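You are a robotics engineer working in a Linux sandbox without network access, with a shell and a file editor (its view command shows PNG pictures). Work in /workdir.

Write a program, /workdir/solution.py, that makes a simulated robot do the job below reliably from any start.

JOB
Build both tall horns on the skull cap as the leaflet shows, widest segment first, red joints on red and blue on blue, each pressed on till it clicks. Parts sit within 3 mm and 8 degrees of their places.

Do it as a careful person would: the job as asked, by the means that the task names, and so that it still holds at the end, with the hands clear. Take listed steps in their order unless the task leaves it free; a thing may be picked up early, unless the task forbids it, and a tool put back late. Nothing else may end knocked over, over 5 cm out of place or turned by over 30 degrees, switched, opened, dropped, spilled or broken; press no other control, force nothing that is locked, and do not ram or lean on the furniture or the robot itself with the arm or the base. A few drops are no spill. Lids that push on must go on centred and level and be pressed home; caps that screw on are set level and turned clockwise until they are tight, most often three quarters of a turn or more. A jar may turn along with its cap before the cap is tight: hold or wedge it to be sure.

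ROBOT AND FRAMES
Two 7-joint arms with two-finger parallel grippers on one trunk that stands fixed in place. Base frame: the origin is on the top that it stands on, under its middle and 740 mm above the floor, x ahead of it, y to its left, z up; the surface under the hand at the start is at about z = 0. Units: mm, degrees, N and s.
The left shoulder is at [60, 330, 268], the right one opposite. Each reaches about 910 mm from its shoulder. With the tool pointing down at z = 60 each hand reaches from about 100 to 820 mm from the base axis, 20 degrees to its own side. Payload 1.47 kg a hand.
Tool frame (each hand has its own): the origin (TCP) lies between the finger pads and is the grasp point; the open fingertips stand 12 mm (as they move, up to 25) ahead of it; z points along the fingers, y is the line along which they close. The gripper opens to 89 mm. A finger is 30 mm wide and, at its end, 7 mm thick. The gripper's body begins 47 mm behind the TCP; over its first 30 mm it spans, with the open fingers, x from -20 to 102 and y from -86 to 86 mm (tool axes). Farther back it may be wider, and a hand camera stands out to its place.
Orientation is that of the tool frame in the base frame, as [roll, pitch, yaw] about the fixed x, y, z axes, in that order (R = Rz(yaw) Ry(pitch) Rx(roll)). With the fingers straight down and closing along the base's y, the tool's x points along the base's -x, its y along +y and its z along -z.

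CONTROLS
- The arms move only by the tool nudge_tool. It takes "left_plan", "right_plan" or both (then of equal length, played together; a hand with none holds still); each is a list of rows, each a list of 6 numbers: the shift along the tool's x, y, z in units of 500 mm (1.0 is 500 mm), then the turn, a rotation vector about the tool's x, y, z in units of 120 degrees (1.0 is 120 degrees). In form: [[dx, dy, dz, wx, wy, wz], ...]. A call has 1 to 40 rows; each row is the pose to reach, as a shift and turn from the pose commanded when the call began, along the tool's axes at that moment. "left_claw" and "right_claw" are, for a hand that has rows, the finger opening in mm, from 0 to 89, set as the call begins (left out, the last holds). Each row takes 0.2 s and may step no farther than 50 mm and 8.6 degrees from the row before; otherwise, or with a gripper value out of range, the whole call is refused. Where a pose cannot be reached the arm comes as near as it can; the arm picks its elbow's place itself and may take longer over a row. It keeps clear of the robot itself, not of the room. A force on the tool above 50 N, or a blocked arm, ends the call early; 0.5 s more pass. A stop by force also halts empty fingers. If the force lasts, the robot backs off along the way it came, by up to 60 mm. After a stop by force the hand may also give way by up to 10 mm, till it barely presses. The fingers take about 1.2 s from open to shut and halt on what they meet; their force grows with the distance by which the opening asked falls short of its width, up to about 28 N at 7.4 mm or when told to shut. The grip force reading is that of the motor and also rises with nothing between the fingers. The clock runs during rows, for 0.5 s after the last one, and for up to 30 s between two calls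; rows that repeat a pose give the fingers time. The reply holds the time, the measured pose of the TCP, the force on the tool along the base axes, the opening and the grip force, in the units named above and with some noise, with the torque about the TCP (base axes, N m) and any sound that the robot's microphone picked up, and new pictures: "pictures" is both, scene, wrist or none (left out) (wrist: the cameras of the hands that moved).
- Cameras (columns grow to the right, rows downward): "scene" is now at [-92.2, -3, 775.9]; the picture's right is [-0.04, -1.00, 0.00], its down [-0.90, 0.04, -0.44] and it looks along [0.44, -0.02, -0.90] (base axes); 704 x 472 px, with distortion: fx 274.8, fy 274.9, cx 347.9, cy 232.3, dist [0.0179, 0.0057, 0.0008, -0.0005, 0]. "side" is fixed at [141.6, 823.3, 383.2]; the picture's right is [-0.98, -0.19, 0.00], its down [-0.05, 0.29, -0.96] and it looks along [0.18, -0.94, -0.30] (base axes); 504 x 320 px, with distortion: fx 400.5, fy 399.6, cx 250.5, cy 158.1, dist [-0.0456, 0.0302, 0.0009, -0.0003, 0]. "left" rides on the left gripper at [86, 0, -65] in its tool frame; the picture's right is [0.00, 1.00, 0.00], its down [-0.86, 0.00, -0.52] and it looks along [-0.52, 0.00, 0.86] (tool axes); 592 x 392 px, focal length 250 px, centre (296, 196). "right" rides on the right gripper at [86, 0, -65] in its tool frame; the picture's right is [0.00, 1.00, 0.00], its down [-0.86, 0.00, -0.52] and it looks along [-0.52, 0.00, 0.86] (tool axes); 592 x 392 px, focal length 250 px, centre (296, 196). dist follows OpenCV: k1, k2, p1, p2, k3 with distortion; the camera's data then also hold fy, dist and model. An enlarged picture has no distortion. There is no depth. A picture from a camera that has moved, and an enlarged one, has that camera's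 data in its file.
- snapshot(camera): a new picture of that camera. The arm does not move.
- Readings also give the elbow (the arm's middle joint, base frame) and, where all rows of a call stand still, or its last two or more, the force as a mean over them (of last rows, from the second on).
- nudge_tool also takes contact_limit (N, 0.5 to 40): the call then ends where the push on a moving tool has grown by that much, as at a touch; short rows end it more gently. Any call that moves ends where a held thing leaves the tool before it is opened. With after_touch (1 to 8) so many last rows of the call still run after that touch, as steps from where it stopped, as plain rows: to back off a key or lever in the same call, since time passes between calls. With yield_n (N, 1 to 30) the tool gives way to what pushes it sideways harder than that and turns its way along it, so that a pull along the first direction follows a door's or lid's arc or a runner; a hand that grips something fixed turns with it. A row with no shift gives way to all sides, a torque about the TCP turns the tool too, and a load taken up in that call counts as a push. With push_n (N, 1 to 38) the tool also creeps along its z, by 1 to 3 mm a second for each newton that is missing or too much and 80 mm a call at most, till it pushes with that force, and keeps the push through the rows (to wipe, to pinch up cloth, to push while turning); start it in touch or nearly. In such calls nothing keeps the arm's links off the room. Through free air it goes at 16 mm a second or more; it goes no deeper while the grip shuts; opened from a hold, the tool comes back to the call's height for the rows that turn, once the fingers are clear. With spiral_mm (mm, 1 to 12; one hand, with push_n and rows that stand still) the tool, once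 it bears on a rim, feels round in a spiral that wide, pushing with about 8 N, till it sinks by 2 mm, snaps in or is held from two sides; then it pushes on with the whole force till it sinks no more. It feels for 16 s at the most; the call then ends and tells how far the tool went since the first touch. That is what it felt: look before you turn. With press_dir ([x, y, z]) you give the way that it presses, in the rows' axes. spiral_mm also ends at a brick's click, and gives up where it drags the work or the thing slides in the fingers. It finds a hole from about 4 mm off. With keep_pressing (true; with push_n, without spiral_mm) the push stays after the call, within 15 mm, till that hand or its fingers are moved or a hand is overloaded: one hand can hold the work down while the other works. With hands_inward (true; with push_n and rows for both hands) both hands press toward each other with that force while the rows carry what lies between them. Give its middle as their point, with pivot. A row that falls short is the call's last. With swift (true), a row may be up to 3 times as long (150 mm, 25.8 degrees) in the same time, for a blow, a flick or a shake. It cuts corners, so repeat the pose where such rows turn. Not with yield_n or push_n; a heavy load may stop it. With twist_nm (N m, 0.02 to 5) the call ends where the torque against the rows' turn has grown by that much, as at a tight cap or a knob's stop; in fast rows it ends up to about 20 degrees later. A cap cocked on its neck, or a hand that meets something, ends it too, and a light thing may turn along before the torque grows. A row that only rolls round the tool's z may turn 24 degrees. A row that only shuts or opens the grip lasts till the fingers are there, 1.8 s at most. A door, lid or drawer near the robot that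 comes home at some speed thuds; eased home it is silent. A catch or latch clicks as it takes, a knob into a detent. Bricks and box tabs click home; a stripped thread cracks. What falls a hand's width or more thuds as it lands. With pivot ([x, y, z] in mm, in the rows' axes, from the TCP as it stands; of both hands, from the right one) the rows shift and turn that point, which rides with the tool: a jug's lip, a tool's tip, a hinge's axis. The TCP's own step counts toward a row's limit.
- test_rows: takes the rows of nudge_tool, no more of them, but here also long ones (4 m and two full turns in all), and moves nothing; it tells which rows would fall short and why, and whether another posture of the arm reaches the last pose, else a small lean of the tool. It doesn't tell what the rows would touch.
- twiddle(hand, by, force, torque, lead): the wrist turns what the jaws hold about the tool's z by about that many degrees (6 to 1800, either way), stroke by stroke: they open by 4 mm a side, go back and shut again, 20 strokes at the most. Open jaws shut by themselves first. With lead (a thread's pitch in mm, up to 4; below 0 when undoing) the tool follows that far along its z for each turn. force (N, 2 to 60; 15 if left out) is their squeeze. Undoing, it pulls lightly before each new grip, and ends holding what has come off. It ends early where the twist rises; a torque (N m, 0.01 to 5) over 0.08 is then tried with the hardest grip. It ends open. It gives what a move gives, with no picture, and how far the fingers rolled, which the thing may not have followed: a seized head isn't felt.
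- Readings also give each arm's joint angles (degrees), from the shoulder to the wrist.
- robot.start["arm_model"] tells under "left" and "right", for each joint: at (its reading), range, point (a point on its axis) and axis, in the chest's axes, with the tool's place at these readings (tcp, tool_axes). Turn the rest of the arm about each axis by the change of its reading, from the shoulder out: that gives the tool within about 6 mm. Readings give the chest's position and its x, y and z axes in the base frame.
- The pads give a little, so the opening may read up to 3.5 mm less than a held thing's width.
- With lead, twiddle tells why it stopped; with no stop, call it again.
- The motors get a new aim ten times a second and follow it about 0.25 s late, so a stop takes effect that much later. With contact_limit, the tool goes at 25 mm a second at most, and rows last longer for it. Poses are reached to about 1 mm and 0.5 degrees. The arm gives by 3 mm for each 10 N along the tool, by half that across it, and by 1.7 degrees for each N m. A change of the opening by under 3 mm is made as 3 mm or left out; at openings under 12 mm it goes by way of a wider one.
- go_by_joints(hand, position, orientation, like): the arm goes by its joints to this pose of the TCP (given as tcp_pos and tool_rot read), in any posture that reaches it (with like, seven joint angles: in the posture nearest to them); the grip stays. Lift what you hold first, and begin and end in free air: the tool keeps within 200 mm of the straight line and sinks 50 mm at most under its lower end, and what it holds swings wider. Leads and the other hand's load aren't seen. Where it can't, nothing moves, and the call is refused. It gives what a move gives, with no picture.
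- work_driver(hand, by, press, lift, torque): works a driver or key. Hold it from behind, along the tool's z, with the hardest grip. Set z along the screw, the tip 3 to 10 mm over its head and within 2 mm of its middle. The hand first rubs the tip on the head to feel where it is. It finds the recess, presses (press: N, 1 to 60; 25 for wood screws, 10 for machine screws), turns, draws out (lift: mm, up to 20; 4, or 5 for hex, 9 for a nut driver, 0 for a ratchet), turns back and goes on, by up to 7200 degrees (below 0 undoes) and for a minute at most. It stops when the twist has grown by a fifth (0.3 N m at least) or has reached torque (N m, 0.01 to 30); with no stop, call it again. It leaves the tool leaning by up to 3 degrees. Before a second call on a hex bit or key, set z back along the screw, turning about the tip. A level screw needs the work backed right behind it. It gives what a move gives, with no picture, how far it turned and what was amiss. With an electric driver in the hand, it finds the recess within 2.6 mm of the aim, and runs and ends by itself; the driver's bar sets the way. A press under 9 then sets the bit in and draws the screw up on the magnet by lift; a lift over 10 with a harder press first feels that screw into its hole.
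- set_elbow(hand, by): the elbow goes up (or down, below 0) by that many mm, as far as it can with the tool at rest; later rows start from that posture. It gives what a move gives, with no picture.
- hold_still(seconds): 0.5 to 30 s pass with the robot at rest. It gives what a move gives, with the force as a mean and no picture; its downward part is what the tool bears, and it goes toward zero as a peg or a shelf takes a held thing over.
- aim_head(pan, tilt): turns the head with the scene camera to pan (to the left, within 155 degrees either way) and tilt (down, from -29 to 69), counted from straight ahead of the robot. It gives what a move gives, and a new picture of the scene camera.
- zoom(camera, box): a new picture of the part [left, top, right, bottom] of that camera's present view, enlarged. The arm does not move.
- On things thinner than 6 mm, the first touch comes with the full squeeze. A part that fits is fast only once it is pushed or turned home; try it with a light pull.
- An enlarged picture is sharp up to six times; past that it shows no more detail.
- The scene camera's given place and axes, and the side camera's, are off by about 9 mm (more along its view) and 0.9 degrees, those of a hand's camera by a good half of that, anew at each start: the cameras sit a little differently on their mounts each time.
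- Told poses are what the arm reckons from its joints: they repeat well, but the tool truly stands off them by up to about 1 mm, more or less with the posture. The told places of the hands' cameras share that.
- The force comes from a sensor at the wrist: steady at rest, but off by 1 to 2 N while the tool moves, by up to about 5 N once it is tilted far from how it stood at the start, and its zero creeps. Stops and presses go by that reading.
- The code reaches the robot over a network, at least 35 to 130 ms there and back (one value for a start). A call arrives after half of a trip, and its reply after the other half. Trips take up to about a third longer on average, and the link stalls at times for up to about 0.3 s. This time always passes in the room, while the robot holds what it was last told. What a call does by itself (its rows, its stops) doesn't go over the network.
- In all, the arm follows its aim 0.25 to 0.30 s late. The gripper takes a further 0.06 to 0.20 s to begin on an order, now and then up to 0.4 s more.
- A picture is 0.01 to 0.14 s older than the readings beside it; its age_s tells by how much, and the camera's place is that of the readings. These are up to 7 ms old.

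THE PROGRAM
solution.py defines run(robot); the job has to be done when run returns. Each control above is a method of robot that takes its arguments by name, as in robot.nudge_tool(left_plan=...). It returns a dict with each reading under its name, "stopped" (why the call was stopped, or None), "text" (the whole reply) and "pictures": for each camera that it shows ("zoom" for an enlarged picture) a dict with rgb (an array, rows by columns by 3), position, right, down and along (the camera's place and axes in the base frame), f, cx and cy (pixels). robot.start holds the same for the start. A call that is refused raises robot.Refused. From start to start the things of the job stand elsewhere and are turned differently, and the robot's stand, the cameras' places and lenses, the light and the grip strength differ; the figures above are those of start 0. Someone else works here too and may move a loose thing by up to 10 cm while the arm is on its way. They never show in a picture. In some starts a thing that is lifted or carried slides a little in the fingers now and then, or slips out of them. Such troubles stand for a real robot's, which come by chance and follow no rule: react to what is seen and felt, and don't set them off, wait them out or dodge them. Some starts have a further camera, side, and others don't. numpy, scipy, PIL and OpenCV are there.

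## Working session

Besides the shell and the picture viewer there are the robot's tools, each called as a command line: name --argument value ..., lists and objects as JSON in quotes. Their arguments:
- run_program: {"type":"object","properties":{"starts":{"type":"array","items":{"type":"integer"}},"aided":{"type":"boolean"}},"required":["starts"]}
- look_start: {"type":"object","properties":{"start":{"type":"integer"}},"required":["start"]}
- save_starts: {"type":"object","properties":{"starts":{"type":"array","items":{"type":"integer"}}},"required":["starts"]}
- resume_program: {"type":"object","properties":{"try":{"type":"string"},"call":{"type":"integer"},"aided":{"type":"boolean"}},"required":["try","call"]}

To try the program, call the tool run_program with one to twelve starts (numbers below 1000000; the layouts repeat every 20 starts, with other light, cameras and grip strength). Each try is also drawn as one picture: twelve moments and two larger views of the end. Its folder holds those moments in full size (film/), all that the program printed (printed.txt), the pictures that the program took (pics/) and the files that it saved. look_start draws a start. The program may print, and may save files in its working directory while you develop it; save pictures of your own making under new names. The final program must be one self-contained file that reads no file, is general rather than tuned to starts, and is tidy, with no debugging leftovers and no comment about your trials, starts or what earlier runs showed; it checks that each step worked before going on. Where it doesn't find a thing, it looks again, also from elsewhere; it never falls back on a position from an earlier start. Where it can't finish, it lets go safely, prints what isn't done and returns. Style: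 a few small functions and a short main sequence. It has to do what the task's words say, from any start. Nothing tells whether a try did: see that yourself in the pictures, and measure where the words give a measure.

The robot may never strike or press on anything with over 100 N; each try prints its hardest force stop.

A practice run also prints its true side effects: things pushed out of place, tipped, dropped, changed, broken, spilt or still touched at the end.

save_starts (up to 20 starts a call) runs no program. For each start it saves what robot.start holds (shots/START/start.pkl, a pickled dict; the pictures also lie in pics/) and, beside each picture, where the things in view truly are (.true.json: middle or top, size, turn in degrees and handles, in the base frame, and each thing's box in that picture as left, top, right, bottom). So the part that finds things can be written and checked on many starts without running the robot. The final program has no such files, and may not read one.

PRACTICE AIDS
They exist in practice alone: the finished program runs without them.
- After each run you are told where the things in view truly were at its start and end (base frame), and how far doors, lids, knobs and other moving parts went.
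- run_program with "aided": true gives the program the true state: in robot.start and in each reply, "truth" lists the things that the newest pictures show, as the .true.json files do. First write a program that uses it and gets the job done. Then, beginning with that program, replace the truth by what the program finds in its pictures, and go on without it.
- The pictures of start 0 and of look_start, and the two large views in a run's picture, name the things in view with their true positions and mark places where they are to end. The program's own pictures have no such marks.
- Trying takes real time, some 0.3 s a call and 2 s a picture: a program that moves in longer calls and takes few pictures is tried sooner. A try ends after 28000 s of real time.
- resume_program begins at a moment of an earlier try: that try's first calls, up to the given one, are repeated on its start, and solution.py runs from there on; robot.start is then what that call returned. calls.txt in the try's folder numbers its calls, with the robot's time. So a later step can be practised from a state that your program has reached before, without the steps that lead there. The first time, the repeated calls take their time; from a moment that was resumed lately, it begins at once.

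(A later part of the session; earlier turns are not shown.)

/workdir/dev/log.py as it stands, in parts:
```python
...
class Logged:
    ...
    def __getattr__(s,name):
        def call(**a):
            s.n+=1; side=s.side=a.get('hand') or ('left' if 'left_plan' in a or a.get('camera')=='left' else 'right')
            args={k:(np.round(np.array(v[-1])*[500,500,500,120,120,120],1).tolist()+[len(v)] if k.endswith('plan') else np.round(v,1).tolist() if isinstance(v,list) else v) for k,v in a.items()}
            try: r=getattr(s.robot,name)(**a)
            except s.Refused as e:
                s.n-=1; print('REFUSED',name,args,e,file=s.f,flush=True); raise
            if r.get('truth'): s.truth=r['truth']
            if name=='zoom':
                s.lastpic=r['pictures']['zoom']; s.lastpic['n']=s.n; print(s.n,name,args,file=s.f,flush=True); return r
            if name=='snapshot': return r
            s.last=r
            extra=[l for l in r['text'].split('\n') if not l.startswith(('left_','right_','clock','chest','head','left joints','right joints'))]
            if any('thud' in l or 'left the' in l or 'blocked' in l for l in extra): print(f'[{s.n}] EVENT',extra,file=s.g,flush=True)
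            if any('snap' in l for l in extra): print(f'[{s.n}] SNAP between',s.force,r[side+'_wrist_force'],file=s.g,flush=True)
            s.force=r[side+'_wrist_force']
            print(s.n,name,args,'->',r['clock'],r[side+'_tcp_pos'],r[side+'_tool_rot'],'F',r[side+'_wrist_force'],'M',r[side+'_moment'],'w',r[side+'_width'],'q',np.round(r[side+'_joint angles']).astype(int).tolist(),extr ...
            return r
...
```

run_program --starts '[311,312,313,314,315,316,317,318,319,320,321,322]'

```text
start 311: the program ran to its end; ended at 1081 s after 791 calls; force stops 0; side effects: none; picture: runs/071_start311/film.png
truly, at the start (base frame, mm): red-jointed horn segment middle [365.0, 230.0, 27.0], turned -81.0 degrees; red-jointed horn segment middle [274.0, 281.0, 27.0], turned -62.0 degrees; red-jointed horn segment middle [194.0, 164.0, 27.0], turned -71.0 degrees; red-jointed horn segment middle [363.0, 319.0, 26.0], turned -109.0 degrees; red-jointed horn segment middle [195.0, 254.0, 26.0], turned -104.0 degrees; red-jointed horn segment middle [361.0, 144.0, 26.0], turned -64.0 degrees; red-jointed horn tip middle [283.0, 183.0, 36.0], turned -125.0 degrees; blue-jointed horn segment middle [275.0, -300.0, 27.0], turned -68.0 degrees; blue-jointed horn segment middle [361.0, -161.0, 27.0], turned -69.0 degrees; blue-jointed horn segment middle [361.0, -339.0, 27.0], turned -92.0 degrees; blue-jointed horn segment middle [278.0, -210.0, 26.0], turned -104.0 degrees; blue-jointed horn segment middle [366.0, -255.0, 26.0], turned -106.0 degrees; blue-jointed horn segment middle [193.0, -274.0, 26.0], turned -107.0 degrees; blue-jointed horn tip middle [200.0, -181.0, 36.0], turned -94.0 degrees; tall horn leaflet middle [528.0, -86.0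, 133.0], turned -90.0 degrees; skull cap middle [260.0, -10.0, 37.0], turned -90.0 degrees
truly, at the end (base frame, mm): red-jointed horn segment middle [261.0, 36.0, 73.0], turned -90.0 degrees; red-jointed horn segment middle [261.0, 39.0, 100.0], turned -89.0 degrees; red-jointed horn segment middle [264.0, 46.0, 127.0], turned -91.0 degrees; red-jointed horn segment middle [269.0, 57.0, 153.0], turned -90.0 degrees; red-jointed horn segment middle [274.0, 70.0, 180.0], turned -91.0 degrees; red-jointed horn segment middle [282.0, 80.0, 207.0], turned -90.0 degrees; red-jointed horn tip middle [293.0, 87.0, 244.0], turned -91.0 degrees; blue-jointed horn segment middle [261.0, -57.0, 73.0], turned -90.0 degrees; blue-jointed horn segment middle [261.0, -60.0, 100.0], turned -89.0 degrees; blue-jointed horn segment middle [264.0, -67.0, 127.0], turned -90.0 degrees; blue-jointed horn segment middle [269.0, -78.0, 153.0], turned -90.0 degrees; blue-jointed horn segment middle [274.0, -91.0, 180.0], turned -90.0 degrees; blue-jointed horn segment middle [281.0, -101.0, 207.0], turned -89.0 degrees; blue-jointed horn tip middle [293.0, -108.0, 244.0], turned -89.0 degrees; bath lid middle [296.0, 500.0, 42.0], turned -90.0 degrees
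Every part that was built on has clicked and sits in its place.
Not done: nothing
calls 791 clock 1081.3

start 312: the program ran to its end; ended at 1116 s after 817 calls; force stops 0; side effects: none; picture: runs/071_start312/film.png
truly, at the start (base frame, mm): red-jointed horn segment middle [365.0, 230.0, 27.0], turned -81.0 degrees; red-jointed horn segment middle [274.0, 281.0, 27.0], turned -62.0 degrees; red-jointed horn segment middle [194.0, 164.0, 27.0], turned -71.0 degrees; red-jointed horn segment middle [363.0, 320.0, 26.0], turned -109.0 degrees; red-jointed horn segment middle [195.0, 254.0, 26.0], turned -104.0 degrees; red-jointed horn segment middle [361.0, 144.0, 26.0], turned -64.0 degrees; red-jointed horn tip middle [283.0, 183.0, 36.0], turned -125.0 degrees; blue-jointed horn segment middle [275.0, -300.0, 27.0], turned -67.0 degrees; blue-jointed horn segment middle [361.0, -161.0, 27.0], turned -69.0 degrees; blue-jointed horn segment middle [361.0, -339.0, 27.0], turned -92.0 degrees; blue-jointed horn segment middle [278.0, -210.0, 26.0], turned -104.0 degrees; blue-jointed horn segment middle [366.0, -255.0, 26.0], turned -105.0 degrees; blue-jointed horn segment middle [194.0, -274.0, 26.0], turned -107.0 degrees; blue-jointed horn tip middle [200.0, -181.0, 36.0], turned -94.0 degrees; tall horn leaflet middle [536.0, 8.0, 133.0], turned -87.0 degrees; skull cap middle [260.0, -10.0, 37.0], turned -90.0 degrees
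truly, at the end (base frame, mm): red-jointed horn segment middle [261.0, 36.0, 73.0], turned -89.0 degrees; red-jointed horn segment middle [261.0, 39.0, 100.0], turned -88.0 degrees; red-jointed horn segment middle [264.0, 47.0, 127.0], turned -90.0 degrees; red-jointed horn segment middle [268.0, 57.0, 153.0], turned -90.0 degrees; red-jointed horn segment middle [274.0, 70.0, 180.0], turned -90.0 degrees; red-jointed horn segment middle [281.0, 81.0, 207.0], turned -90.0 degrees; red-jointed horn tip middle [292.0, 88.0, 244.0], turned -91.0 degrees; blue-jointed horn segment middle [261.0, -56.0, 73.0], turned -90.0 degrees; blue-jointed horn segment middle [262.0, -60.0, 100.0], turned -90.0 degrees; blue-jointed horn segment middle [264.0, -67.0, 127.0], turned -90.0 degrees; blue-jointed horn segment middle [268.0, -78.0, 153.0], turned -91.0 degrees; blue-jointed horn segment middle [274.0, -90.0, 180.0], turned -91.0 degrees; blue-jointed horn segment middle [281.0, -101.0, 207.0], turned -90.0 degrees; blue-jointed horn tip middle [291.0, -109.0, 244.0], turned -91.0 degrees; bath lid middle [296.0, 500.0, 42.0], turned -90.0 degrees
red segment 1: it is not where it was seen; beginning anew
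Every part that was built on has clicked and sits in its place.
Not done: nothing
calls 817 clock 1115.8

start 313: the program ran to its end; ended at 1079 s after 803 calls; force stops 0; side effects: none; picture: runs/071_start313/film.png
truly, at the start (base frame, mm): red-jointed horn segment middle [365.0, 230.0, 27.0], turned -81.0 degrees; red-jointed horn segment middle [274.0, 281.0, 27.0], turned -62.0 degrees; red-jointed horn segment middle [194.0, 164.0, 27.0], turned -71.0 degrees; red-jointed horn segment middle [363.0, 320.0, 26.0], turned -109.0 degrees; red-jointed horn segment middle [195.0, 254.0, 26.0], turned -104.0 degrees; red-jointed horn segment middle [361.0, 144.0, 26.0], turned -64.0 degrees; red-jointed horn tip middle [283.0, 183.0, 36.0], turned -125.0 degrees; blue-jointed horn segment middle [275.0, -300.0, 27.0], turned -67.0 degrees; blue-jointed horn segment middle [361.0, -161.0, 27.0], turned -69.0 degrees; blue-jointed horn segment middle [361.0, -339.0, 27.0], turned -92.0 degrees; blue-jointed horn segment middle [278.0, -210.0, 26.0], turned -104.0 degrees; blue-jointed horn segment middle [366.0, -255.0, 26.0], turned -105.0 degrees; blue-jointed horn segment middle [194.0, -274.0, 26.0], turned -107.0 degrees; blue-jointed horn tip middle [200.0, -181.0, 36.0], turned -94.0 degrees; tall horn leaflet middle [531.0, -46.0, 133.0], turned -89.0 degrees; skull cap middle [260.0, -10.0, 37.0], turned -90.0 degrees
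truly, at the end (base frame, mm): red-jointed horn segment middle [261.0, 35.0, 73.0], turned -90.0 degrees; red-jointed horn segment middle [262.0, 39.0, 100.0], turned -87.0 degrees; red-jointed horn segment middle [264.0, 46.0, 127.0], turned -91.0 degrees; red-jointed horn segment middle [269.0, 57.0, 153.0], turned -90.0 degrees; red-jointed horn segment middle [274.0, 70.0, 180.0], turned -90.0 degrees; red-jointed horn segment middle [281.0, 80.0, 207.0], turned -90.0 degrees; red-jointed horn tip middle [293.0, 88.0, 244.0], turned -90.0 degrees; blue-jointed horn segment middle [261.0, -57.0, 73.0], turned -91.0 degrees; blue-jointed horn segment middle [262.0, -60.0, 100.0], turned -91.0 degrees; blue-jointed horn segment middle [264.0, -68.0, 127.0], turned -92.0 degrees; blue-jointed horn segment middle [268.0, -78.0, 153.0], turned -90.0 degrees; blue-jointed horn segment middle [274.0, -91.0, 180.0], turned -90.0 degrees; blue-jointed horn segment middle [281.0, -102.0, 207.0], turned -89.0 degrees; blue-jointed horn tip middle [292.0, -109.0, 244.0], turned -91.0 degrees; bath lid middle [296.0, 500.0, 42.0], turned -90.0 degrees
Every part that was built on has clicked and sits in its place.
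Not done: nothing
calls 803 clock 1079.0

start 314: the program ran to its end; ended at 3117 s after 2094 calls; force stops 0; side effects: none; picture: runs/071_start314/film.png
truly, at the start (base frame, mm): red-jointed horn segment middle [365.0, 230.0, 27.0], turned -81.0 degrees; red-jointed horn segment middle [274.0, 281.0, 27.0], turned -62.0 degrees; red-jointed horn segment middle [194.0, 164.0, 27.0], turned -71.0 degrees; red-jointed horn segment middle [363.0, 320.0, 26.0], turned -109.0 degrees; red-jointed horn segment middle [195.0, 254.0, 26.0], turned -104.0 degrees; red-jointed horn segment middle [361.0, 144.0, 26.0], turned -64.0 degrees; red-jointed horn tip middle [283.0, 183.0, 36.0], turned -125.0 degrees; blue-jointed horn segment middle [275.0, -300.0, 27.0], turned -67.0 degrees; blue-jointed horn segment middle [361.0, -161.0, 27.0], turned -69.0 degrees; blue-jointed horn segment middle [361.0, -339.0, 27.0], turned -92.0 degrees; blue-jointed horn segment middle [278.0, -210.0, 26.0], turned -104.0 degrees; blue-jointed horn segment middle [366.0, -255.0, 26.0], turned -105.0 degrees; blue-jointed horn segment middle [194.0, -274.0, 26.0], turned -107.0 degrees; blue-jointed horn tip middle [200.0, -181.0, 36.0], turned -94.0 degrees; tall horn leaflet middle [552.0, -79.0, 133.0], turned -88.0 degrees; skull cap middle [260.0, -10.0, 37.0], turned -90.0 degrees
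truly, at the end (base frame, mm): red-jointed horn segment middle [261.0, 36.0, 73.0], turned -89.0 degrees; red-jointed horn segment middle [262.0, 39.0, 100.0], turned -90.0 degrees; red-jointed horn segment middle [265.0, 46.0, 127.0], turned -91.0 degrees; red-jointed horn segment middle [269.0, 57.0, 153.0], turned -89.0 degrees; red-jointed horn segment middle [275.0, 70.0, 180.0], turned -89.0 degrees; red-jointed horn segment middle [282.0, 81.0, 207.0], turned -90.0 degrees; red-jointed horn tip middle [509.0, 200.0, 12.0], turned 134.0 degrees; blue-jointed horn segment middle [261.0, -56.0, 73.0], turned -90.0 degrees; blue-jointed horn segment middle [262.0, -60.0, 100.0], turned -91.0 degrees; blue-jointed horn segment middle [265.0, -67.0, 127.0], turned -91.0 degrees; blue-jointed horn segment middle [269.0, -78.0, 153.0], turned -90.0 degrees; blue-jointed horn segment middle [275.0, -90.0, 180.0], turned -89.0 degrees; blue-jointed horn segment middle [282.0, -101.0, 207.0], turned -89.0 degrees; blue-jointed horn tip middle [201.0, -181.0, 36.0], turned -94.0 degrees; bath lid middle [296.0, 500.0, 42.0], turned -90.0 degrees
red tip: it does not click; beginning anew
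red tip: it is not to be found; beginning anew
red tip: it is not to be found; beginning anew
red tip: it is not to be found; beginning anew
red tip: it is not where it was seen; beginning anew
red tip: it is not to be found; beginning anew
red tip: it is not to be found; beginning anew
red tip: it is not to be found; beginning anew
red tip: it is not to be found; beginning anew
red tip: it is not where it was seen; beginning anew
Stopped at the red tip: it could not be brought to its place.
Not done: red tip, blue tip
calls 2085 clock 3116.5

start 315: the program ran to its end; ended at 1118 s after 823 calls; force stops 0; side effects: none; picture: runs/071_start315/film.png
truly, at the start (base frame, mm): red-jointed horn segment middle [365.0, 230.0, 27.0], turned -81.0 degrees; red-jointed horn segment middle [274.0, 281.0, 27.0], turned -62.0 degrees; red-jointed horn segment middle [194.0, 164.0, 27.0], turned -71.0 degrees; red-jointed horn segment middle [363.0, 320.0, 26.0], turned -109.0 degrees; red-jointed horn segment middle [195.0, 254.0, 26.0], turned -104.0 degrees; red-jointed horn segment middle [361.0, 144.0, 26.0], turned -64.0 degrees; red-jointed horn tip middle [283.0, 183.0, 36.0], turned -125.0 degrees; blue-jointed horn segment middle [275.0, -300.0, 27.0], turned -67.0 degrees; blue-jointed horn segment middle [361.0, -161.0, 27.0], turned -69.0 degrees; blue-jointed horn segment middle [361.0, -339.0, 27.0], turned -92.0 degrees; blue-jointed horn segment middle [278.0, -210.0, 26.0], turned -104.0 degrees; blue-jointed horn segment middle [366.0, -255.0, 26.0], turned -105.0 degrees; blue-jointed horn segment middle [194.0, -274.0, 26.0], turned -107.0 degrees; blue-jointed horn tip middle [200.0, -181.0, 36.0], turned -94.0 degrees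; tall horn leaflet middle [557.0, 12.0, 133.0], turned -90.0 degrees; skull cap middle [260.0, -10.0, 37.0], turned -90.0 degrees
truly, at the end (base frame, mm): red-jointed horn segment middle [261.0, 36.0, 73.0], turned -89.0 degrees; red-jointed horn segment middle [262.0, 39.0, 100.0], turned -88.0 degrees; red-jointed horn segment middle [264.0, 47.0, 127.0], turned -90.0 degrees; red-jointed horn segment middle [269.0, 57.0, 153.0], turned -90.0 degrees; red-jointed horn segment middle [274.0, 70.0, 180.0], turned -90.0 degrees; red-jointed horn segment middle [281.0, 81.0, 207.0], turned -90.0 degrees; red-jointed horn tip middle [292.0, 87.0, 244.0], turned -90.0 degrees; blue-jointed horn segment middle [261.0, -56.0, 73.0], turned -90.0 degrees; blue-jointed horn segment middle [262.0, -60.0, 100.0], turned -91.0 degrees; blue-jointed horn segment middle [265.0, -67.0, 127.0], turned -90.0 degrees; blue-jointed horn segment middle [269.0, -78.0, 153.0], turned -90.0 degrees; blue-jointed horn segment middle [275.0, -90.0, 180.0], turned -90.0 degrees; blue-jointed horn segment middle [282.0, -101.0, 207.0], turned -90.0 degrees; blue-jointed horn tip middle [292.0, -109.0, 245.0], turned -89.0 degrees; bath lid middle [296.0, 500.0, 42.0], turned -90.0 degrees
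blue segment 1: it is not where it was seen; beginning anew
Every part that was built on has clicked and sits in its place.
Not done: nothing
calls 823 clock 1118.0

start 316: the program ran to its end; ended at 1121 s after 826 calls; force stops 0; side effects: none; picture: runs/071_start316/film.png
truly, at the start (base frame, mm): red-jointed horn segment middle [365.0, 230.0, 27.0], turned -81.0 degrees; red-jointed horn segment middle [274.0, 281.0, 27.0], turned -62.0 degrees; red-jointed horn segment middle [194.0, 164.0, 27.0], turned -71.0 degrees; red-jointed horn segment middle [363.0, 320.0, 26.0], turned -109.0 degrees; red-jointed horn segment middle [195.0, 254.0, 26.0], turned -104.0 degrees; red-jointed horn segment middle [361.0, 144.0, 26.0], turned -64.0 degrees; red-jointed horn tip middle [283.0, 183.0, 36.0], turned -125.0 degrees; blue-jointed horn segment middle [275.0, -300.0, 27.0], turned -67.0 degrees; blue-jointed horn segment middle [361.0, -161.0, 27.0], turned -69.0 degrees; blue-jointed horn segment middle [361.0, -339.0, 27.0], turned -92.0 degrees; blue-jointed horn segment middle [278.0, -210.0, 26.0], turned -104.0 degrees; blue-jointed horn segment middle [366.0, -255.0, 26.0], turned -105.0 degrees; blue-jointed horn segment middle [194.0, -274.0, 26.0], turned -107.0 degrees; blue-jointed horn tip middle [200.0, -181.0, 36.0], turned -94.0 degrees; tall horn leaflet middle [552.0, -117.0, 133.0], turned -90.0 degrees; skull cap middle [260.0, -10.0, 37.0], turned -90.0 degrees
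truly, at the end (base frame, mm): red-jointed horn segment middle [261.0, 36.0, 73.0], turned -88.0 degrees; red-jointed horn segment middle [261.0, 39.0, 100.0], turned -88.0 degrees; red-jointed horn segment middle [264.0, 46.0, 127.0], turned -90.0 degrees; red-jointed horn segment middle [268.0, 57.0, 153.0], turned -88.0 degrees; red-jointed horn segment middle [274.0, 70.0, 180.0], turned -90.0 degrees; red-jointed horn segment middle [281.0, 81.0, 207.0], turned -91.0 degrees; red-jointed horn tip middle [293.0, 88.0, 244.0], turned -90.0 degrees; blue-jointed horn segment middle [261.0, -57.0, 73.0], turned -90.0 degrees; blue-jointed horn segment middle [262.0, -60.0, 100.0], turned -90.0 degrees; blue-jointed horn segment middle [264.0, -67.0, 127.0], turned -91.0 degrees; blue-jointed horn segment middle [268.0, -78.0, 153.0], turned -91.0 degrees; blue-jointed horn segment middle [274.0, -91.0, 180.0], turned -90.0 degrees; blue-jointed horn segment middle [281.0, -102.0, 207.0], turned -89.0 degrees; blue-jointed horn tip middle [292.0, -108.0, 244.0], turned -90.0 degrees; bath lid middle [296.0, 500.0, 42.0], turned -90.0 degrees
Every part that was built on has clicked and sits in its place.
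Not done: nothing
calls 826 clock 1121.3

start 317: the program ran to its end; ended at 1094 s after 805 calls; force stops 0; side effects: none; picture: runs/071_start317/film.png
truly, at the start (base frame, mm): red-jointed horn segment middle [365.0, 230.0, 27.0], turned -81.0 degrees; red-jointed horn segment middle [274.0, 281.0, 27.0], turned -62.0 degrees; red-jointed horn segment middle [194.0, 164.0, 27.0], turned -71.0 degrees; red-jointed horn segment middle [363.0, 320.0, 26.0], turned -109.0 degrees; red-jointed horn segment middle [195.0, 254.0, 26.0], turned -104.0 degrees; red-jointed horn segment middle [361.0, 144.0, 26.0], turned -64.0 degrees; red-jointed horn tip middle [283.0, 183.0, 36.0], turned -125.0 degrees; blue-jointed horn segment middle [275.0, -300.0, 27.0], turned -67.0 degrees; blue-jointed horn segment middle [361.0, -161.0, 27.0], turned -69.0 degrees; blue-jointed horn segment middle [361.0, -339.0, 27.0], turned -92.0 degrees; blue-jointed horn segment middle [278.0, -210.0, 26.0], turned -104.0 degrees; blue-jointed horn segment middle [366.0, -255.0, 26.0], turned -105.0 degrees; blue-jointed horn segment middle [194.0, -274.0, 26.0], turned -107.0 degrees; blue-jointed horn tip middle [200.0, -181.0, 36.0], turned -94.0 degrees; tall horn leaflet middle [554.0, -69.0, 133.0], turned -91.0 degrees; skull cap middle [260.0, -10.0, 37.0], turned -90.0 degrees
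truly, at the end (base frame, mm): red-jointed horn segment middle [261.0, 36.0, 73.0], turned -90.0 degrees; red-jointed horn segment middle [261.0, 39.0, 100.0], turned -88.0 degrees; red-jointed horn segment middle [264.0, 47.0, 127.0], turned -91.0 degrees; red-jointed horn segment middle [268.0, 57.0, 153.0], turned -90.0 degrees; red-jointed horn segment middle [274.0, 70.0, 180.0], turned -91.0 degrees; red-jointed horn segment middle [281.0, 81.0, 207.0], turned -89.0 degrees; red-jointed horn tip middle [292.0, 88.0, 244.0], turned -90.0 degrees; blue-jointed horn segment middle [260.0, -56.0, 73.0], turned -93.0 degrees; blue-jointed horn segment middle [261.0, -60.0, 100.0], turned -91.0 degrees; blue-jointed horn segment middle [264.0, -67.0, 127.0], turned -90.0 degrees; blue-jointed horn segment middle [268.0, -78.0, 153.0], turned -91.0 degrees; blue-jointed horn segment middle [274.0, -91.0, 180.0], turned -90.0 degrees; blue-jointed horn segment middle [281.0, -101.0, 207.0], turned -90.0 degrees; blue-jointed horn tip middle [291.0, -108.0, 244.0], turned -89.0 degrees; bath lid middle [296.0, 500.0, 42.0], turned -90.0 degrees
Every part that was built on has clicked and sits in its place.
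Not done: nothing
calls 805 clock 1094.2

start 318: the program ran to its end; ended at 1201 s after 860 calls; force stops 0; side effects: none; picture: runs/071_start318/film.png
truly, at the start (base frame, mm): red-jointed horn segment middle [365.0, 230.0, 27.0], turned -81.0 degrees; red-jointed horn segment middle [274.0, 281.0, 27.0], turned -62.0 degrees; red-jointed horn segment middle [194.0, 164.0, 27.0], turned -71.0 degrees; red-jointed horn segment middle [363.0, 319.0, 26.0], turned -109.0 degrees; red-jointed horn segment middle [195.0, 254.0, 26.0], turned -104.0 degrees; red-jointed horn segment middle [361.0, 144.0, 26.0], turned -64.0 degrees; red-jointed horn tip middle [283.0, 183.0, 36.0], turned -125.0 degrees; blue-jointed horn segment middle [275.0, -300.0, 27.0], turned -68.0 degrees; blue-jointed horn segment middle [361.0, -161.0, 27.0], turned -69.0 degrees; blue-jointed horn segment middle [361.0, -339.0, 27.0], turned -92.0 degrees; blue-jointed horn segment middle [278.0, -210.0, 26.0], turned -104.0 degrees; blue-jointed horn segment middle [366.0, -255.0, 26.0], turned -106.0 degrees; blue-jointed horn segment middle [193.0, -274.0, 26.0], turned -107.0 degrees; blue-jointed horn tip middle [200.0, -181.0, 36.0], turned -94.0 degrees; tall horn leaflet middle [554.0, -10.0, 133.0], turned -90.0 degrees; skull cap middle [260.0, -10.0, 37.0], turned -90.0 degrees
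truly, at the end (base frame, mm): red-jointed horn segment middle [261.0, 35.0, 73.0], turned -87.0 degrees; red-jointed horn segment middle [262.0, 39.0, 100.0], turned -89.0 degrees; red-jointed horn segment middle [264.0, 46.0, 127.0], turned -91.0 degrees; red-jointed horn segment middle [269.0, 57.0, 153.0], turned -90.0 degrees; red-jointed horn segment middle [275.0, 69.0, 180.0], turned -90.0 degrees; red-jointed horn segment middle [282.0, 80.0, 207.0], turned -90.0 degrees; red-jointed horn tip middle [293.0, 87.0, 244.0], turned -91.0 degrees; blue-jointed horn segment middle [261.0, -57.0, 73.0], turned -92.0 degrees; blue-jointed horn segment middle [261.0, -60.0, 100.0], turned -92.0 degrees; blue-jointed horn segment middle [264.0, -68.0, 127.0], turned -90.0 degrees; blue-jointed horn segment middle [268.0, -79.0, 153.0], turned -90.0 degrees; blue-jointed horn segment middle [274.0, -91.0, 180.0], turned -90.0 degrees; blue-jointed horn segment middle [281.0, -102.0, 207.0], turned -89.0 degrees; blue-jointed horn tip middle [292.0, -109.0, 244.0], turned -90.0 degrees; bath lid middle [296.0, 500.0, 42.0], turned -90.0 degrees
Every part that was built on has clicked and sits in its place.
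Not done: nothing
calls 860 clock 1200.5

start 319: the program ran to its end; ended at 1233 s after 907 calls; force stops 0; side effects: none; picture: runs/071_start319/film.png
truly, at the start (base frame, mm): red-jointed horn segment middle [365.0, 230.0, 27.0], turned -81.0 degrees; red-jointed horn segment middle [274.0, 281.0, 27.0], turned -62.0 degrees; red-jointed horn segment middle [194.0, 164.0, 27.0], turned -71.0 degrees; red-jointed horn segment middle [363.0, 320.0, 26.0], turned -109.0 degrees; red-jointed horn segment middle [195.0, 254.0, 26.0], turned -104.0 degrees; red-jointed horn segment middle [361.0, 144.0, 26.0], turned -64.0 degrees; red-jointed horn tip middle [283.0, 183.0, 36.0], turned -125.0 degrees; blue-jointed horn segment middle [275.0, -300.0, 27.0], turned -67.0 degrees; blue-jointed horn segment middle [361.0, -161.0, 27.0], turned -69.0 degrees; blue-jointed horn segment middle [361.0, -339.0, 27.0], turned -92.0 degrees; blue-jointed horn segment middle [278.0, -210.0, 26.0], turned -104.0 degrees; blue-jointed horn segment middle [366.0, -255.0, 26.0], turned -105.0 degrees; blue-jointed horn segment middle [194.0, -274.0, 26.0], turned -107.0 degrees; blue-jointed horn tip middle [200.0, -181.0, 36.0], turned -94.0 degrees; tall horn leaflet middle [537.0, -12.0, 133.0], turned -91.0 degrees; skull cap middle [260.0, -10.0, 37.0], turned -90.0 degrees
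truly, at the end (base frame, mm): red-jointed horn segment middle [261.0, 36.0, 73.0], turned -91.0 degrees; red-jointed horn segment middle [262.0, 40.0, 100.0], turned -89.0 degrees; red-jointed horn segment middle [265.0, 47.0, 127.0], turned -90.0 degrees; red-jointed horn segment middle [269.0, 58.0, 153.0], turned -90.0 degrees; red-jointed horn segment middle [275.0, 70.0, 180.0], turned -89.0 degrees; red-jointed horn segment middle [281.0, 81.0, 207.0], turned -89.0 degrees; red-jointed horn tip middle [292.0, 88.0, 244.0], turned -89.0 degrees; blue-jointed horn segment middle [261.0, -56.0, 73.0], turned -91.0 degrees; blue-jointed horn segment middle [262.0, -59.0, 100.0], turned -90.0 degrees; blue-jointed horn segment middle [265.0, -67.0, 127.0], turned -90.0 degrees; blue-jointed horn segment middle [269.0, -78.0, 153.0], turned -90.0 degrees; blue-jointed horn segment middle [274.0, -90.0, 180.0], turned -90.0 degrees; blue-jointed horn segment middle [282.0, -101.0, 207.0], turned -89.0 degrees; blue-jointed horn tip middle [292.0, -108.0, 244.0], turned -89.0 degrees; bath lid middle [296.0, 500.0, 42.0], turned -90.0 degrees
red segment 1: it is not where it was seen; beginning anew
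red segment 3: it slipped out of the fingers; beginning anew
Every part that was built on has clicked and sits in its place.
Not done: nothing
calls 903 clock 1233.3

start 320: the program ran to its end; ended at 1057 s after 785 calls; force stops 0; side effects: none; picture: runs/071_start320/film.png
truly, at the start (base frame, mm): red-jointed horn segment middle [365.0, 230.0, 27.0], turned -81.0 degrees; red-jointed horn segment middle [274.0, 281.0, 27.0], turned -62.0 degrees; red-jointed horn segment middle [194.0, 164.0, 27.0], turned -71.0 degrees; red-jointed horn segment middle [363.0, 320.0, 26.0], turned -109.0 degrees; red-jointed horn segment middle [195.0, 254.0, 26.0], turned -104.0 degrees; red-jointed horn segment middle [361.0, 144.0, 26.0], turned -64.0 degrees; red-jointed horn tip middle [283.0, 183.0, 36.0], turned -125.0 degrees; blue-jointed horn segment middle [275.0, -300.0, 27.0], turned -67.0 degrees; blue-jointed horn segment middle [361.0, -161.0, 27.0], turned -69.0 degrees; blue-jointed horn segment middle [361.0, -339.0, 27.0], turned -92.0 degrees; blue-jointed horn segment middle [278.0, -210.0, 26.0], turned -104.0 degrees; blue-jointed horn segment middle [366.0, -255.0, 26.0], turned -105.0 degrees; blue-jointed horn segment middle [194.0, -274.0, 26.0], turned -107.0 degrees; blue-jointed horn tip middle [200.0, -181.0, 36.0], turned -94.0 degrees; tall horn leaflet middle [543.0, -53.0, 133.0], turned -96.0 degrees; skull cap middle [260.0, -10.0, 37.0], turned -90.0 degrees
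truly, at the end (base frame, mm): red-jointed horn segment middle [261.0, 36.0, 73.0], turned -88.0 degrees; red-jointed horn segment middle [262.0, 39.0, 100.0], turned -89.0 degrees; red-jointed horn segment middle [264.0, 47.0, 127.0], turned -90.0 degrees; red-jointed horn segment middle [268.0, 58.0, 153.0], turned -89.0 degrees; red-jointed horn segment middle [274.0, 70.0, 180.0], turned -89.0 degrees; red-jointed horn segment middle [281.0, 81.0, 207.0], turned -90.0 degrees; red-jointed horn tip middle [292.0, 88.0, 244.0], turned -89.0 degrees; blue-jointed horn segment middle [261.0, -56.0, 73.0], turned -91.0 degrees; blue-jointed horn segment middle [262.0, -60.0, 100.0], turned -90.0 degrees; blue-jointed horn segment middle [264.0, -67.0, 127.0], turned -90.0 degrees; blue-jointed horn segment middle [269.0, -78.0, 153.0], turned -90.0 degrees; blue-jointed horn segment middle [274.0, -90.0, 180.0], turned -91.0 degrees; blue-jointed horn segment middle [281.0, -101.0, 207.0], turned -89.0 degrees; blue-jointed horn tip middle [292.0, -107.0, 244.0], turned -90.0 degrees; bath lid middle [296.0, 500.0, 42.0], turned -90.0 degrees
Every part that was built on has clicked and sits in its place.
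Not done: nothing
calls 785 clock 1056.7

start 321: the program ran to its end; ended at 1230 s after 854 calls; force stops 0; side effects: none; picture: runs/071_start321/film.png
truly, at the start (base frame, mm): red-jointed horn segment middle [365.0, 230.0, 27.0], turned -81.0 degrees; red-jointed horn segment middle [274.0, 281.0, 27.0], turned -62.0 degrees; red-jointed horn segment middle [194.0, 164.0, 27.0], turned -71.0 degrees; red-jointed horn segment middle [363.0, 319.0, 26.0], turned -109.0 degrees; red-jointed horn segment middle [195.0, 254.0, 26.0], turned -104.0 degrees; red-jointed horn segment middle [361.0, 144.0, 26.0], turned -64.0 degrees; red-jointed horn tip middle [283.0, 183.0, 36.0], turned -125.0 degrees; blue-jointed horn segment middle [275.0, -300.0, 27.0], turned -68.0 degrees; blue-jointed horn segment middle [361.0, -161.0, 27.0], turned -69.0 degrees; blue-jointed horn segment middle [361.0, -339.0, 27.0], turned -92.0 degrees; blue-jointed horn segment middle [278.0, -210.0, 26.0], turned -104.0 degrees; blue-jointed horn segment middle [366.0, -255.0, 26.0], turned -106.0 degrees; blue-jointed horn segment middle [193.0, -274.0, 26.0], turned -107.0 degrees; blue-jointed horn tip middle [200.0, -181.0, 36.0], turned -94.0 degrees; tall horn leaflet middle [544.0, -72.0, 133.0], turned -86.0 degrees; skull cap middle [260.0, -10.0, 37.0], turned -90.0 degrees
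truly, at the end (base frame, mm): red-jointed horn segment middle [261.0, 36.0, 73.0], turned -90.0 degrees; red-jointed horn segment middle [261.0, 39.0, 100.0], turned -90.0 degrees; red-jointed horn segment middle [264.0, 47.0, 127.0], turned -91.0 degrees; red-jointed horn segment middle [269.0, 57.0, 153.0], turned -90.0 degrees; red-jointed horn segment middle [274.0, 70.0, 180.0], turned -90.0 degrees; red-jointed horn segment middle [281.0, 81.0, 207.0], turned -90.0 degrees; red-jointed horn tip middle [292.0, 88.0, 244.0], turned -91.0 degrees; blue-jointed horn segment middle [261.0, -56.0, 73.0], turned -90.0 degrees; blue-jointed horn segment middle [261.0, -60.0, 100.0], turned -93.0 degrees; blue-jointed horn segment middle [264.0, -67.0, 127.0], turned -90.0 degrees; blue-jointed horn segment middle [268.0, -78.0, 153.0], turned -91.0 degrees; blue-jointed horn segment middle [274.0, -91.0, 180.0], turned -90.0 degrees; blue-jointed horn segment middle [281.0, -101.0, 207.0], turned -89.0 degrees; blue-jointed horn tip middle [292.0, -108.0, 244.0], turned -89.0 degrees; bath lid middle [296.0, 500.0, 42.0], turned -90.0 degrees
Every part that was built on has clicked and sits in its place.
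Not done: nothing
calls 854 clock 1230.2

start 322: the program ran to its end; ended at 1247 s after 843 calls; force stops 0; side effects: none; picture: runs/071_start322/film.png
truly, at the start (base frame, mm): red-jointed horn segment middle [365.0, 230.0, 27.0], turned -81.0 degrees; red-jointed horn segment middle [274.0, 281.0, 27.0], turned -62.0 degrees; red-jointed horn segment middle [194.0, 164.0, 27.0], turned -71.0 degrees; red-jointed horn segment middle [363.0, 320.0, 26.0], turned -109.0 degrees; red-jointed horn segment middle [195.0, 254.0, 26.0], turned -104.0 degrees; red-jointed horn segment middle [361.0, 144.0, 26.0], turned -64.0 degrees; red-jointed horn tip middle [283.0, 183.0, 36.0], turned -125.0 degrees; blue-jointed horn segment middle [275.0, -300.0, 27.0], turned -67.0 degrees; blue-jointed horn segment middle [361.0, -161.0, 27.0], turned -69.0 degrees; blue-jointed horn segment middle [361.0, -339.0, 27.0], turned -92.0 degrees; blue-jointed horn segment middle [278.0, -210.0, 26.0], turned -104.0 degrees; blue-jointed horn segment middle [366.0, -255.0, 26.0], turned -105.0 degrees; blue-jointed horn segment middle [194.0, -274.0, 26.0], turned -107.0 degrees; blue-jointed horn tip middle [200.0, -181.0, 36.0], turned -94.0 degrees; tall horn leaflet middle [552.0, -1.0, 133.0], turned -91.0 degrees; skull cap middle [260.0, -10.0, 37.0], turned -90.0 degrees
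truly, at the end (base frame, mm): red-jointed horn segment middle [261.0, 36.0, 73.0], turned -90.0 degrees; red-jointed horn segment middle [262.0, 39.0, 100.0], turned -88.0 degrees; red-jointed horn segment middle [264.0, 47.0, 127.0], turned -90.0 degrees; red-jointed horn segment middle [269.0, 58.0, 153.0], turned -90.0 degrees; red-jointed horn segment middle [274.0, 70.0, 180.0], turned -91.0 degrees; red-jointed horn segment middle [282.0, 81.0, 207.0], turned -90.0 degrees; red-jointed horn tip middle [293.0, 88.0, 244.0], turned -91.0 degrees; blue-jointed horn segment middle [261.0, -56.0, 73.0], turned -91.0 degrees; blue-jointed horn segment middle [262.0, -60.0, 100.0], turned -92.0 degrees; blue-jointed horn segment middle [264.0, -67.0, 127.0], turned -91.0 degrees; blue-jointed horn segment middle [268.0, -78.0, 153.0], turned -91.0 degrees; blue-jointed horn segment middle [274.0, -90.0, 180.0], turned -90.0 degrees; blue-jointed horn segment middle [281.0, -101.0, 207.0], turned -90.0 degrees; blue-jointed horn tip middle [292.0, -108.0, 244.0], turned -89.0 degrees; bath lid middle [296.0, 500.0, 42.0], turned -90.0 degrees
Every part that was built on has clicked and sits in its place.
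Not done: nothing
calls 842 clock 1247.3
```

```bash
cd /workdir && grep -A60 "PART 6 -1" runs/071_start314/notes.txt | cut -c1-160 | head -70; grep SNAP runs/071_start314/notes.txt | sed 's/SNAP between//' | tr '\n' ' '
```

```text
[689] PART 6 -1 
[704] locate [ 280.7  182.7   36.2] [ 279.1  185.     9.2] 57.18 [   0.   145.8] 0.65 [ 48.9] 
[704] way left (0, 0, 1) [ 285.8   87.1  217.2] [   0. -180.] 
[710] pick left high [ 278.8  184.8    9.2] 55.17 [   0.   148.5] 0.62 0.62 
[712] pick left close [ 278.9  184.9    9.1] 55.31 [   0.1  149.9] 0.57 0.60 
[715] pick left between the fingers [ 278.9  184.9    8.9] 55.47 [   0.1  142.4] 0.54 0.56 
[718]   in hand [ 0.3  0.1 -0. ] [ 0.  -0.  -0.1] 0.45 
[718]   in hand [ 0.9 -1.1 -1.5] [-1.5 -0.7  0.1] 0.56 
[727]   in hand [-0. -0. -0.] [-0.  0.  0.] 0.56 
[727]   in hand [ 0.1 -0.4 -0.4] [-1.3 -0.5  0. ] 0.57 
[728] joint [-0.3 -1.1 -0. ] [ 0.  0. -0.] 0.46 
[730]   in hand [-0.1  0.2 -0. ] [-0.  0.  0.] 0.53 
[730]   in hand [ 0.1 -0.3 -0.3] [-1.4 -0.5  0. ] 0.55 
[732] touch [-0.2 -0.5  5.5] [ 0.4 -0.9  0.1] 
[736] eased [ 0.3 -1.   4.5] False 
[740] pressed [ 0.5 -1.   4.5] False 
[741] EVENT ['heard: thud']
[746] pressed home [-1.4 -0.6  6.6] False 
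[752] pressed home [-1.6 -0.5  6.8] False 
[754] TROUBLE it does not click 
[757] sighted 0.71 
[761] top [ 1.6 -0.4 -0.5] [-0.1  0.  -1.3] 0.36 
[767] top [-1.5  0.4 -0.5] [-0.   0.   1.5] 0.52 
[767] follow [ 1.5 -0.6  0. ] -0.02 
[772] on peg? [-1.3 -0.5  4.2] 0.23 
[784] locate [ 198.3 -180.9   36.2] [ 196.6 -179.6    9.2] -53.95 [  0.  -50.8] 0.48 [ 63.5] 
[798] locate [ 198.4 -180.8   36.2] [ 197.2 -180.1    9.2] -104.97 [   0.   148.3] 0.41 [ 60.3] 
[811] locate [ 198.3 -180.8   36.2] [ 195.9 -180.3    9.2] -4.89 [ 0.  -2.3] 0.52 [ 63.] 
[834] locate [ 159.9  377.9   36.2] [ 191.3  394.3    9.2] 33.70 [  0.  -86.4] 0.27 [ 21.6] 
[848] locate [ 204.1 -181.6   36.2] [ 197.5 -180.7    9.2] -107.53 [   0.   117.5] 0.33 [ 53.6] 
[869] locate [ 201.7 -188.5   36.2] [ 196.7 -181.9    9.2] 134.68 [   0.1  104.6] 0.45 [ 62.8] 
[896] locate [ 389.9  332.    36.2] [ 411.6  339.2   11.2] 80.36 [ 114.8   67.2] 0.23 [ 30.5] 
[911] locate [ 404.8   34.5   36.2] [ 421.1   62.4    9.2] 1.04 [  0.  -85.1] 0.24 [ 25.1] 
[922] locate [ 404.2 -352.2   36.2] [ 399.  -364.     9.2] -139.88 [  0.1 -68.4] 0.30 [ 32.3] 
[922] TROUBLE it is not to be found 
[930] sighted 0.71 
[934] top [ 1.7 -0.8 -0.2] [ 0.1 -0.   5.4] 0.35 
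[940] top [-1.2  0.5 -0.4] [ 0.   0.1  2.6] 0.44 
[940] follow [-0.2  0.3  0. ] 0.28 
[946] on peg? [-1.6 -0.9  4. ] 0.23 
[958] locate [ 198.3 -180.8   36.2] [ 196.7 -180.     9.2] -62.16 [   0.   146.7] 0.48 [ 63.7] 
[974] locate [ 198.3 -180.8   36.2] [ 195.9 -181.5    9.2] 60.38 [   0.  -125.9] 0.45 [ 65.2] 
[988] locate [ 198.4 -180.8   36.2] [ 195.6 -180.7    9.2] 41.50 [  0.1  74.5] 0.43 [ 62.8] 
[1011] locate [ 248.6  105.5   36.2] [ 312.3   87.2   21.6] -84.43 [ 85.7 -35.8] 0.20 [ 14.4] 
[1032] locate [ 235.7  380.9   36.2] [ 196.6  359.5   19.8] 75.64 [ 73.6 -90.5] 0.21 [ 18.1] 
[1060] locate [ 201.  -187.7   36.2] [ 195.9 -181.1    9.1] 48.68 [  0.2 -70.2] 0.50 [ 64.8] 
[1079] locate [ 281.4  370.9   36.2] [ 302.1  386.8    9.2] -44.28 [  0.  -56.9] 0.30 [ 18.] 
[1096] locate [ 403.9   36.9   36.2] [ 413.9   36.4   19. ] -71.64 [ 105.8  143.4] 0.19 [ 25.4] 
[1109] locate [ 389.8 -353.3   36.2] [ 394.7 -365.     9.2] 38.00 [  0.2  94.7] 0.27 [ 29.1] 
[1109] TROUBLE it is not to be found 
[1115] sighted 0.77 
[1122] top [-0.7 -4.1 -0.1] [  0.1   0.   20.1] 0.31 
[1122] follow [-0.  0.  0.] -0.00 
[1125] on peg? [ 0.5  9.5  4.4] 0.38 
[1139] locate [ 198.3 -180.8   36.2] [ 197.6 -180.3    9.1] -101.90 [   0.   138.6] 0.42 [ 61.1] 
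[1154] locate [ 198.4 -180.8   36.2] [ 196.8 -180.     9.2] -59.87 [  0.  -22.6] 0.44 [ 63.5] 
[1170] locate [ 198.3 -180.8   36.2] [ 195.9 -180.7    9.2] 41.44 [  0.1  88. ] 0.43 [ 62.6] 
[1203] locate [ 339.1  360.3   36.2] [ 333.9  343.9    9.2] -170.99 [  0.  -65.8] 0.26 [ 28.2] 
[1232] locate [ 201.4 -183.3   36.2] [ 195.7 -181.1    9.3] 46.85 [   0.3  122.7] 0.42 [ 61.5] 
[1245] locate [ 207.9 -188.    36.2] [ 199.4 -176.8    0. ] -67.58 [  0.   16.5] 0.40 [ 49.2] 
[1278] locate [ 207.5 -181.6   36.2] [ 195.4 -180.5    9.2] 26.86 [  0.  -68.4] 0.35 [ 57.8] 
[157]  [-5.5, 5.7, 26.6] [-2.7, 3.7, 25.0] [217]  [-1.5, 2.3, 26.1] [-2.4, 3.5, 27.8] [261]  [0.0, 0.4, 1.4] [-6.3, 7.8, 21.7] [304]  [-6.7, -8.5, 23.2] [-6.9, -5.9, 23.9] [353]  [-5.3, 9.8, 23.8] [-3.7, 6.4, 23.8] [395]  [-7.4, -8.4, 22.0] [-3.0, -4.4, 20.0] [441]  [-4.5, 5.9, 24.5] [-2.5, 1.1, 22.4] [490]  [-3.1, -6.8, 21.3] [-2.6, -4.4, 22.3] [544]  [-3.9, 3.7, 25.4] [-4.2, 3.6, 28.0] [588]  [-4.2, -3.9, 23.4] [-3.4, -3.1, 24.8] [638]  [-2.5, 2.8, 27.1] [-3.5, 3.6, 29.6] [685]  [-2.9, -5.0, 24.9] [-2.7, -3.7, 25.1] 
```

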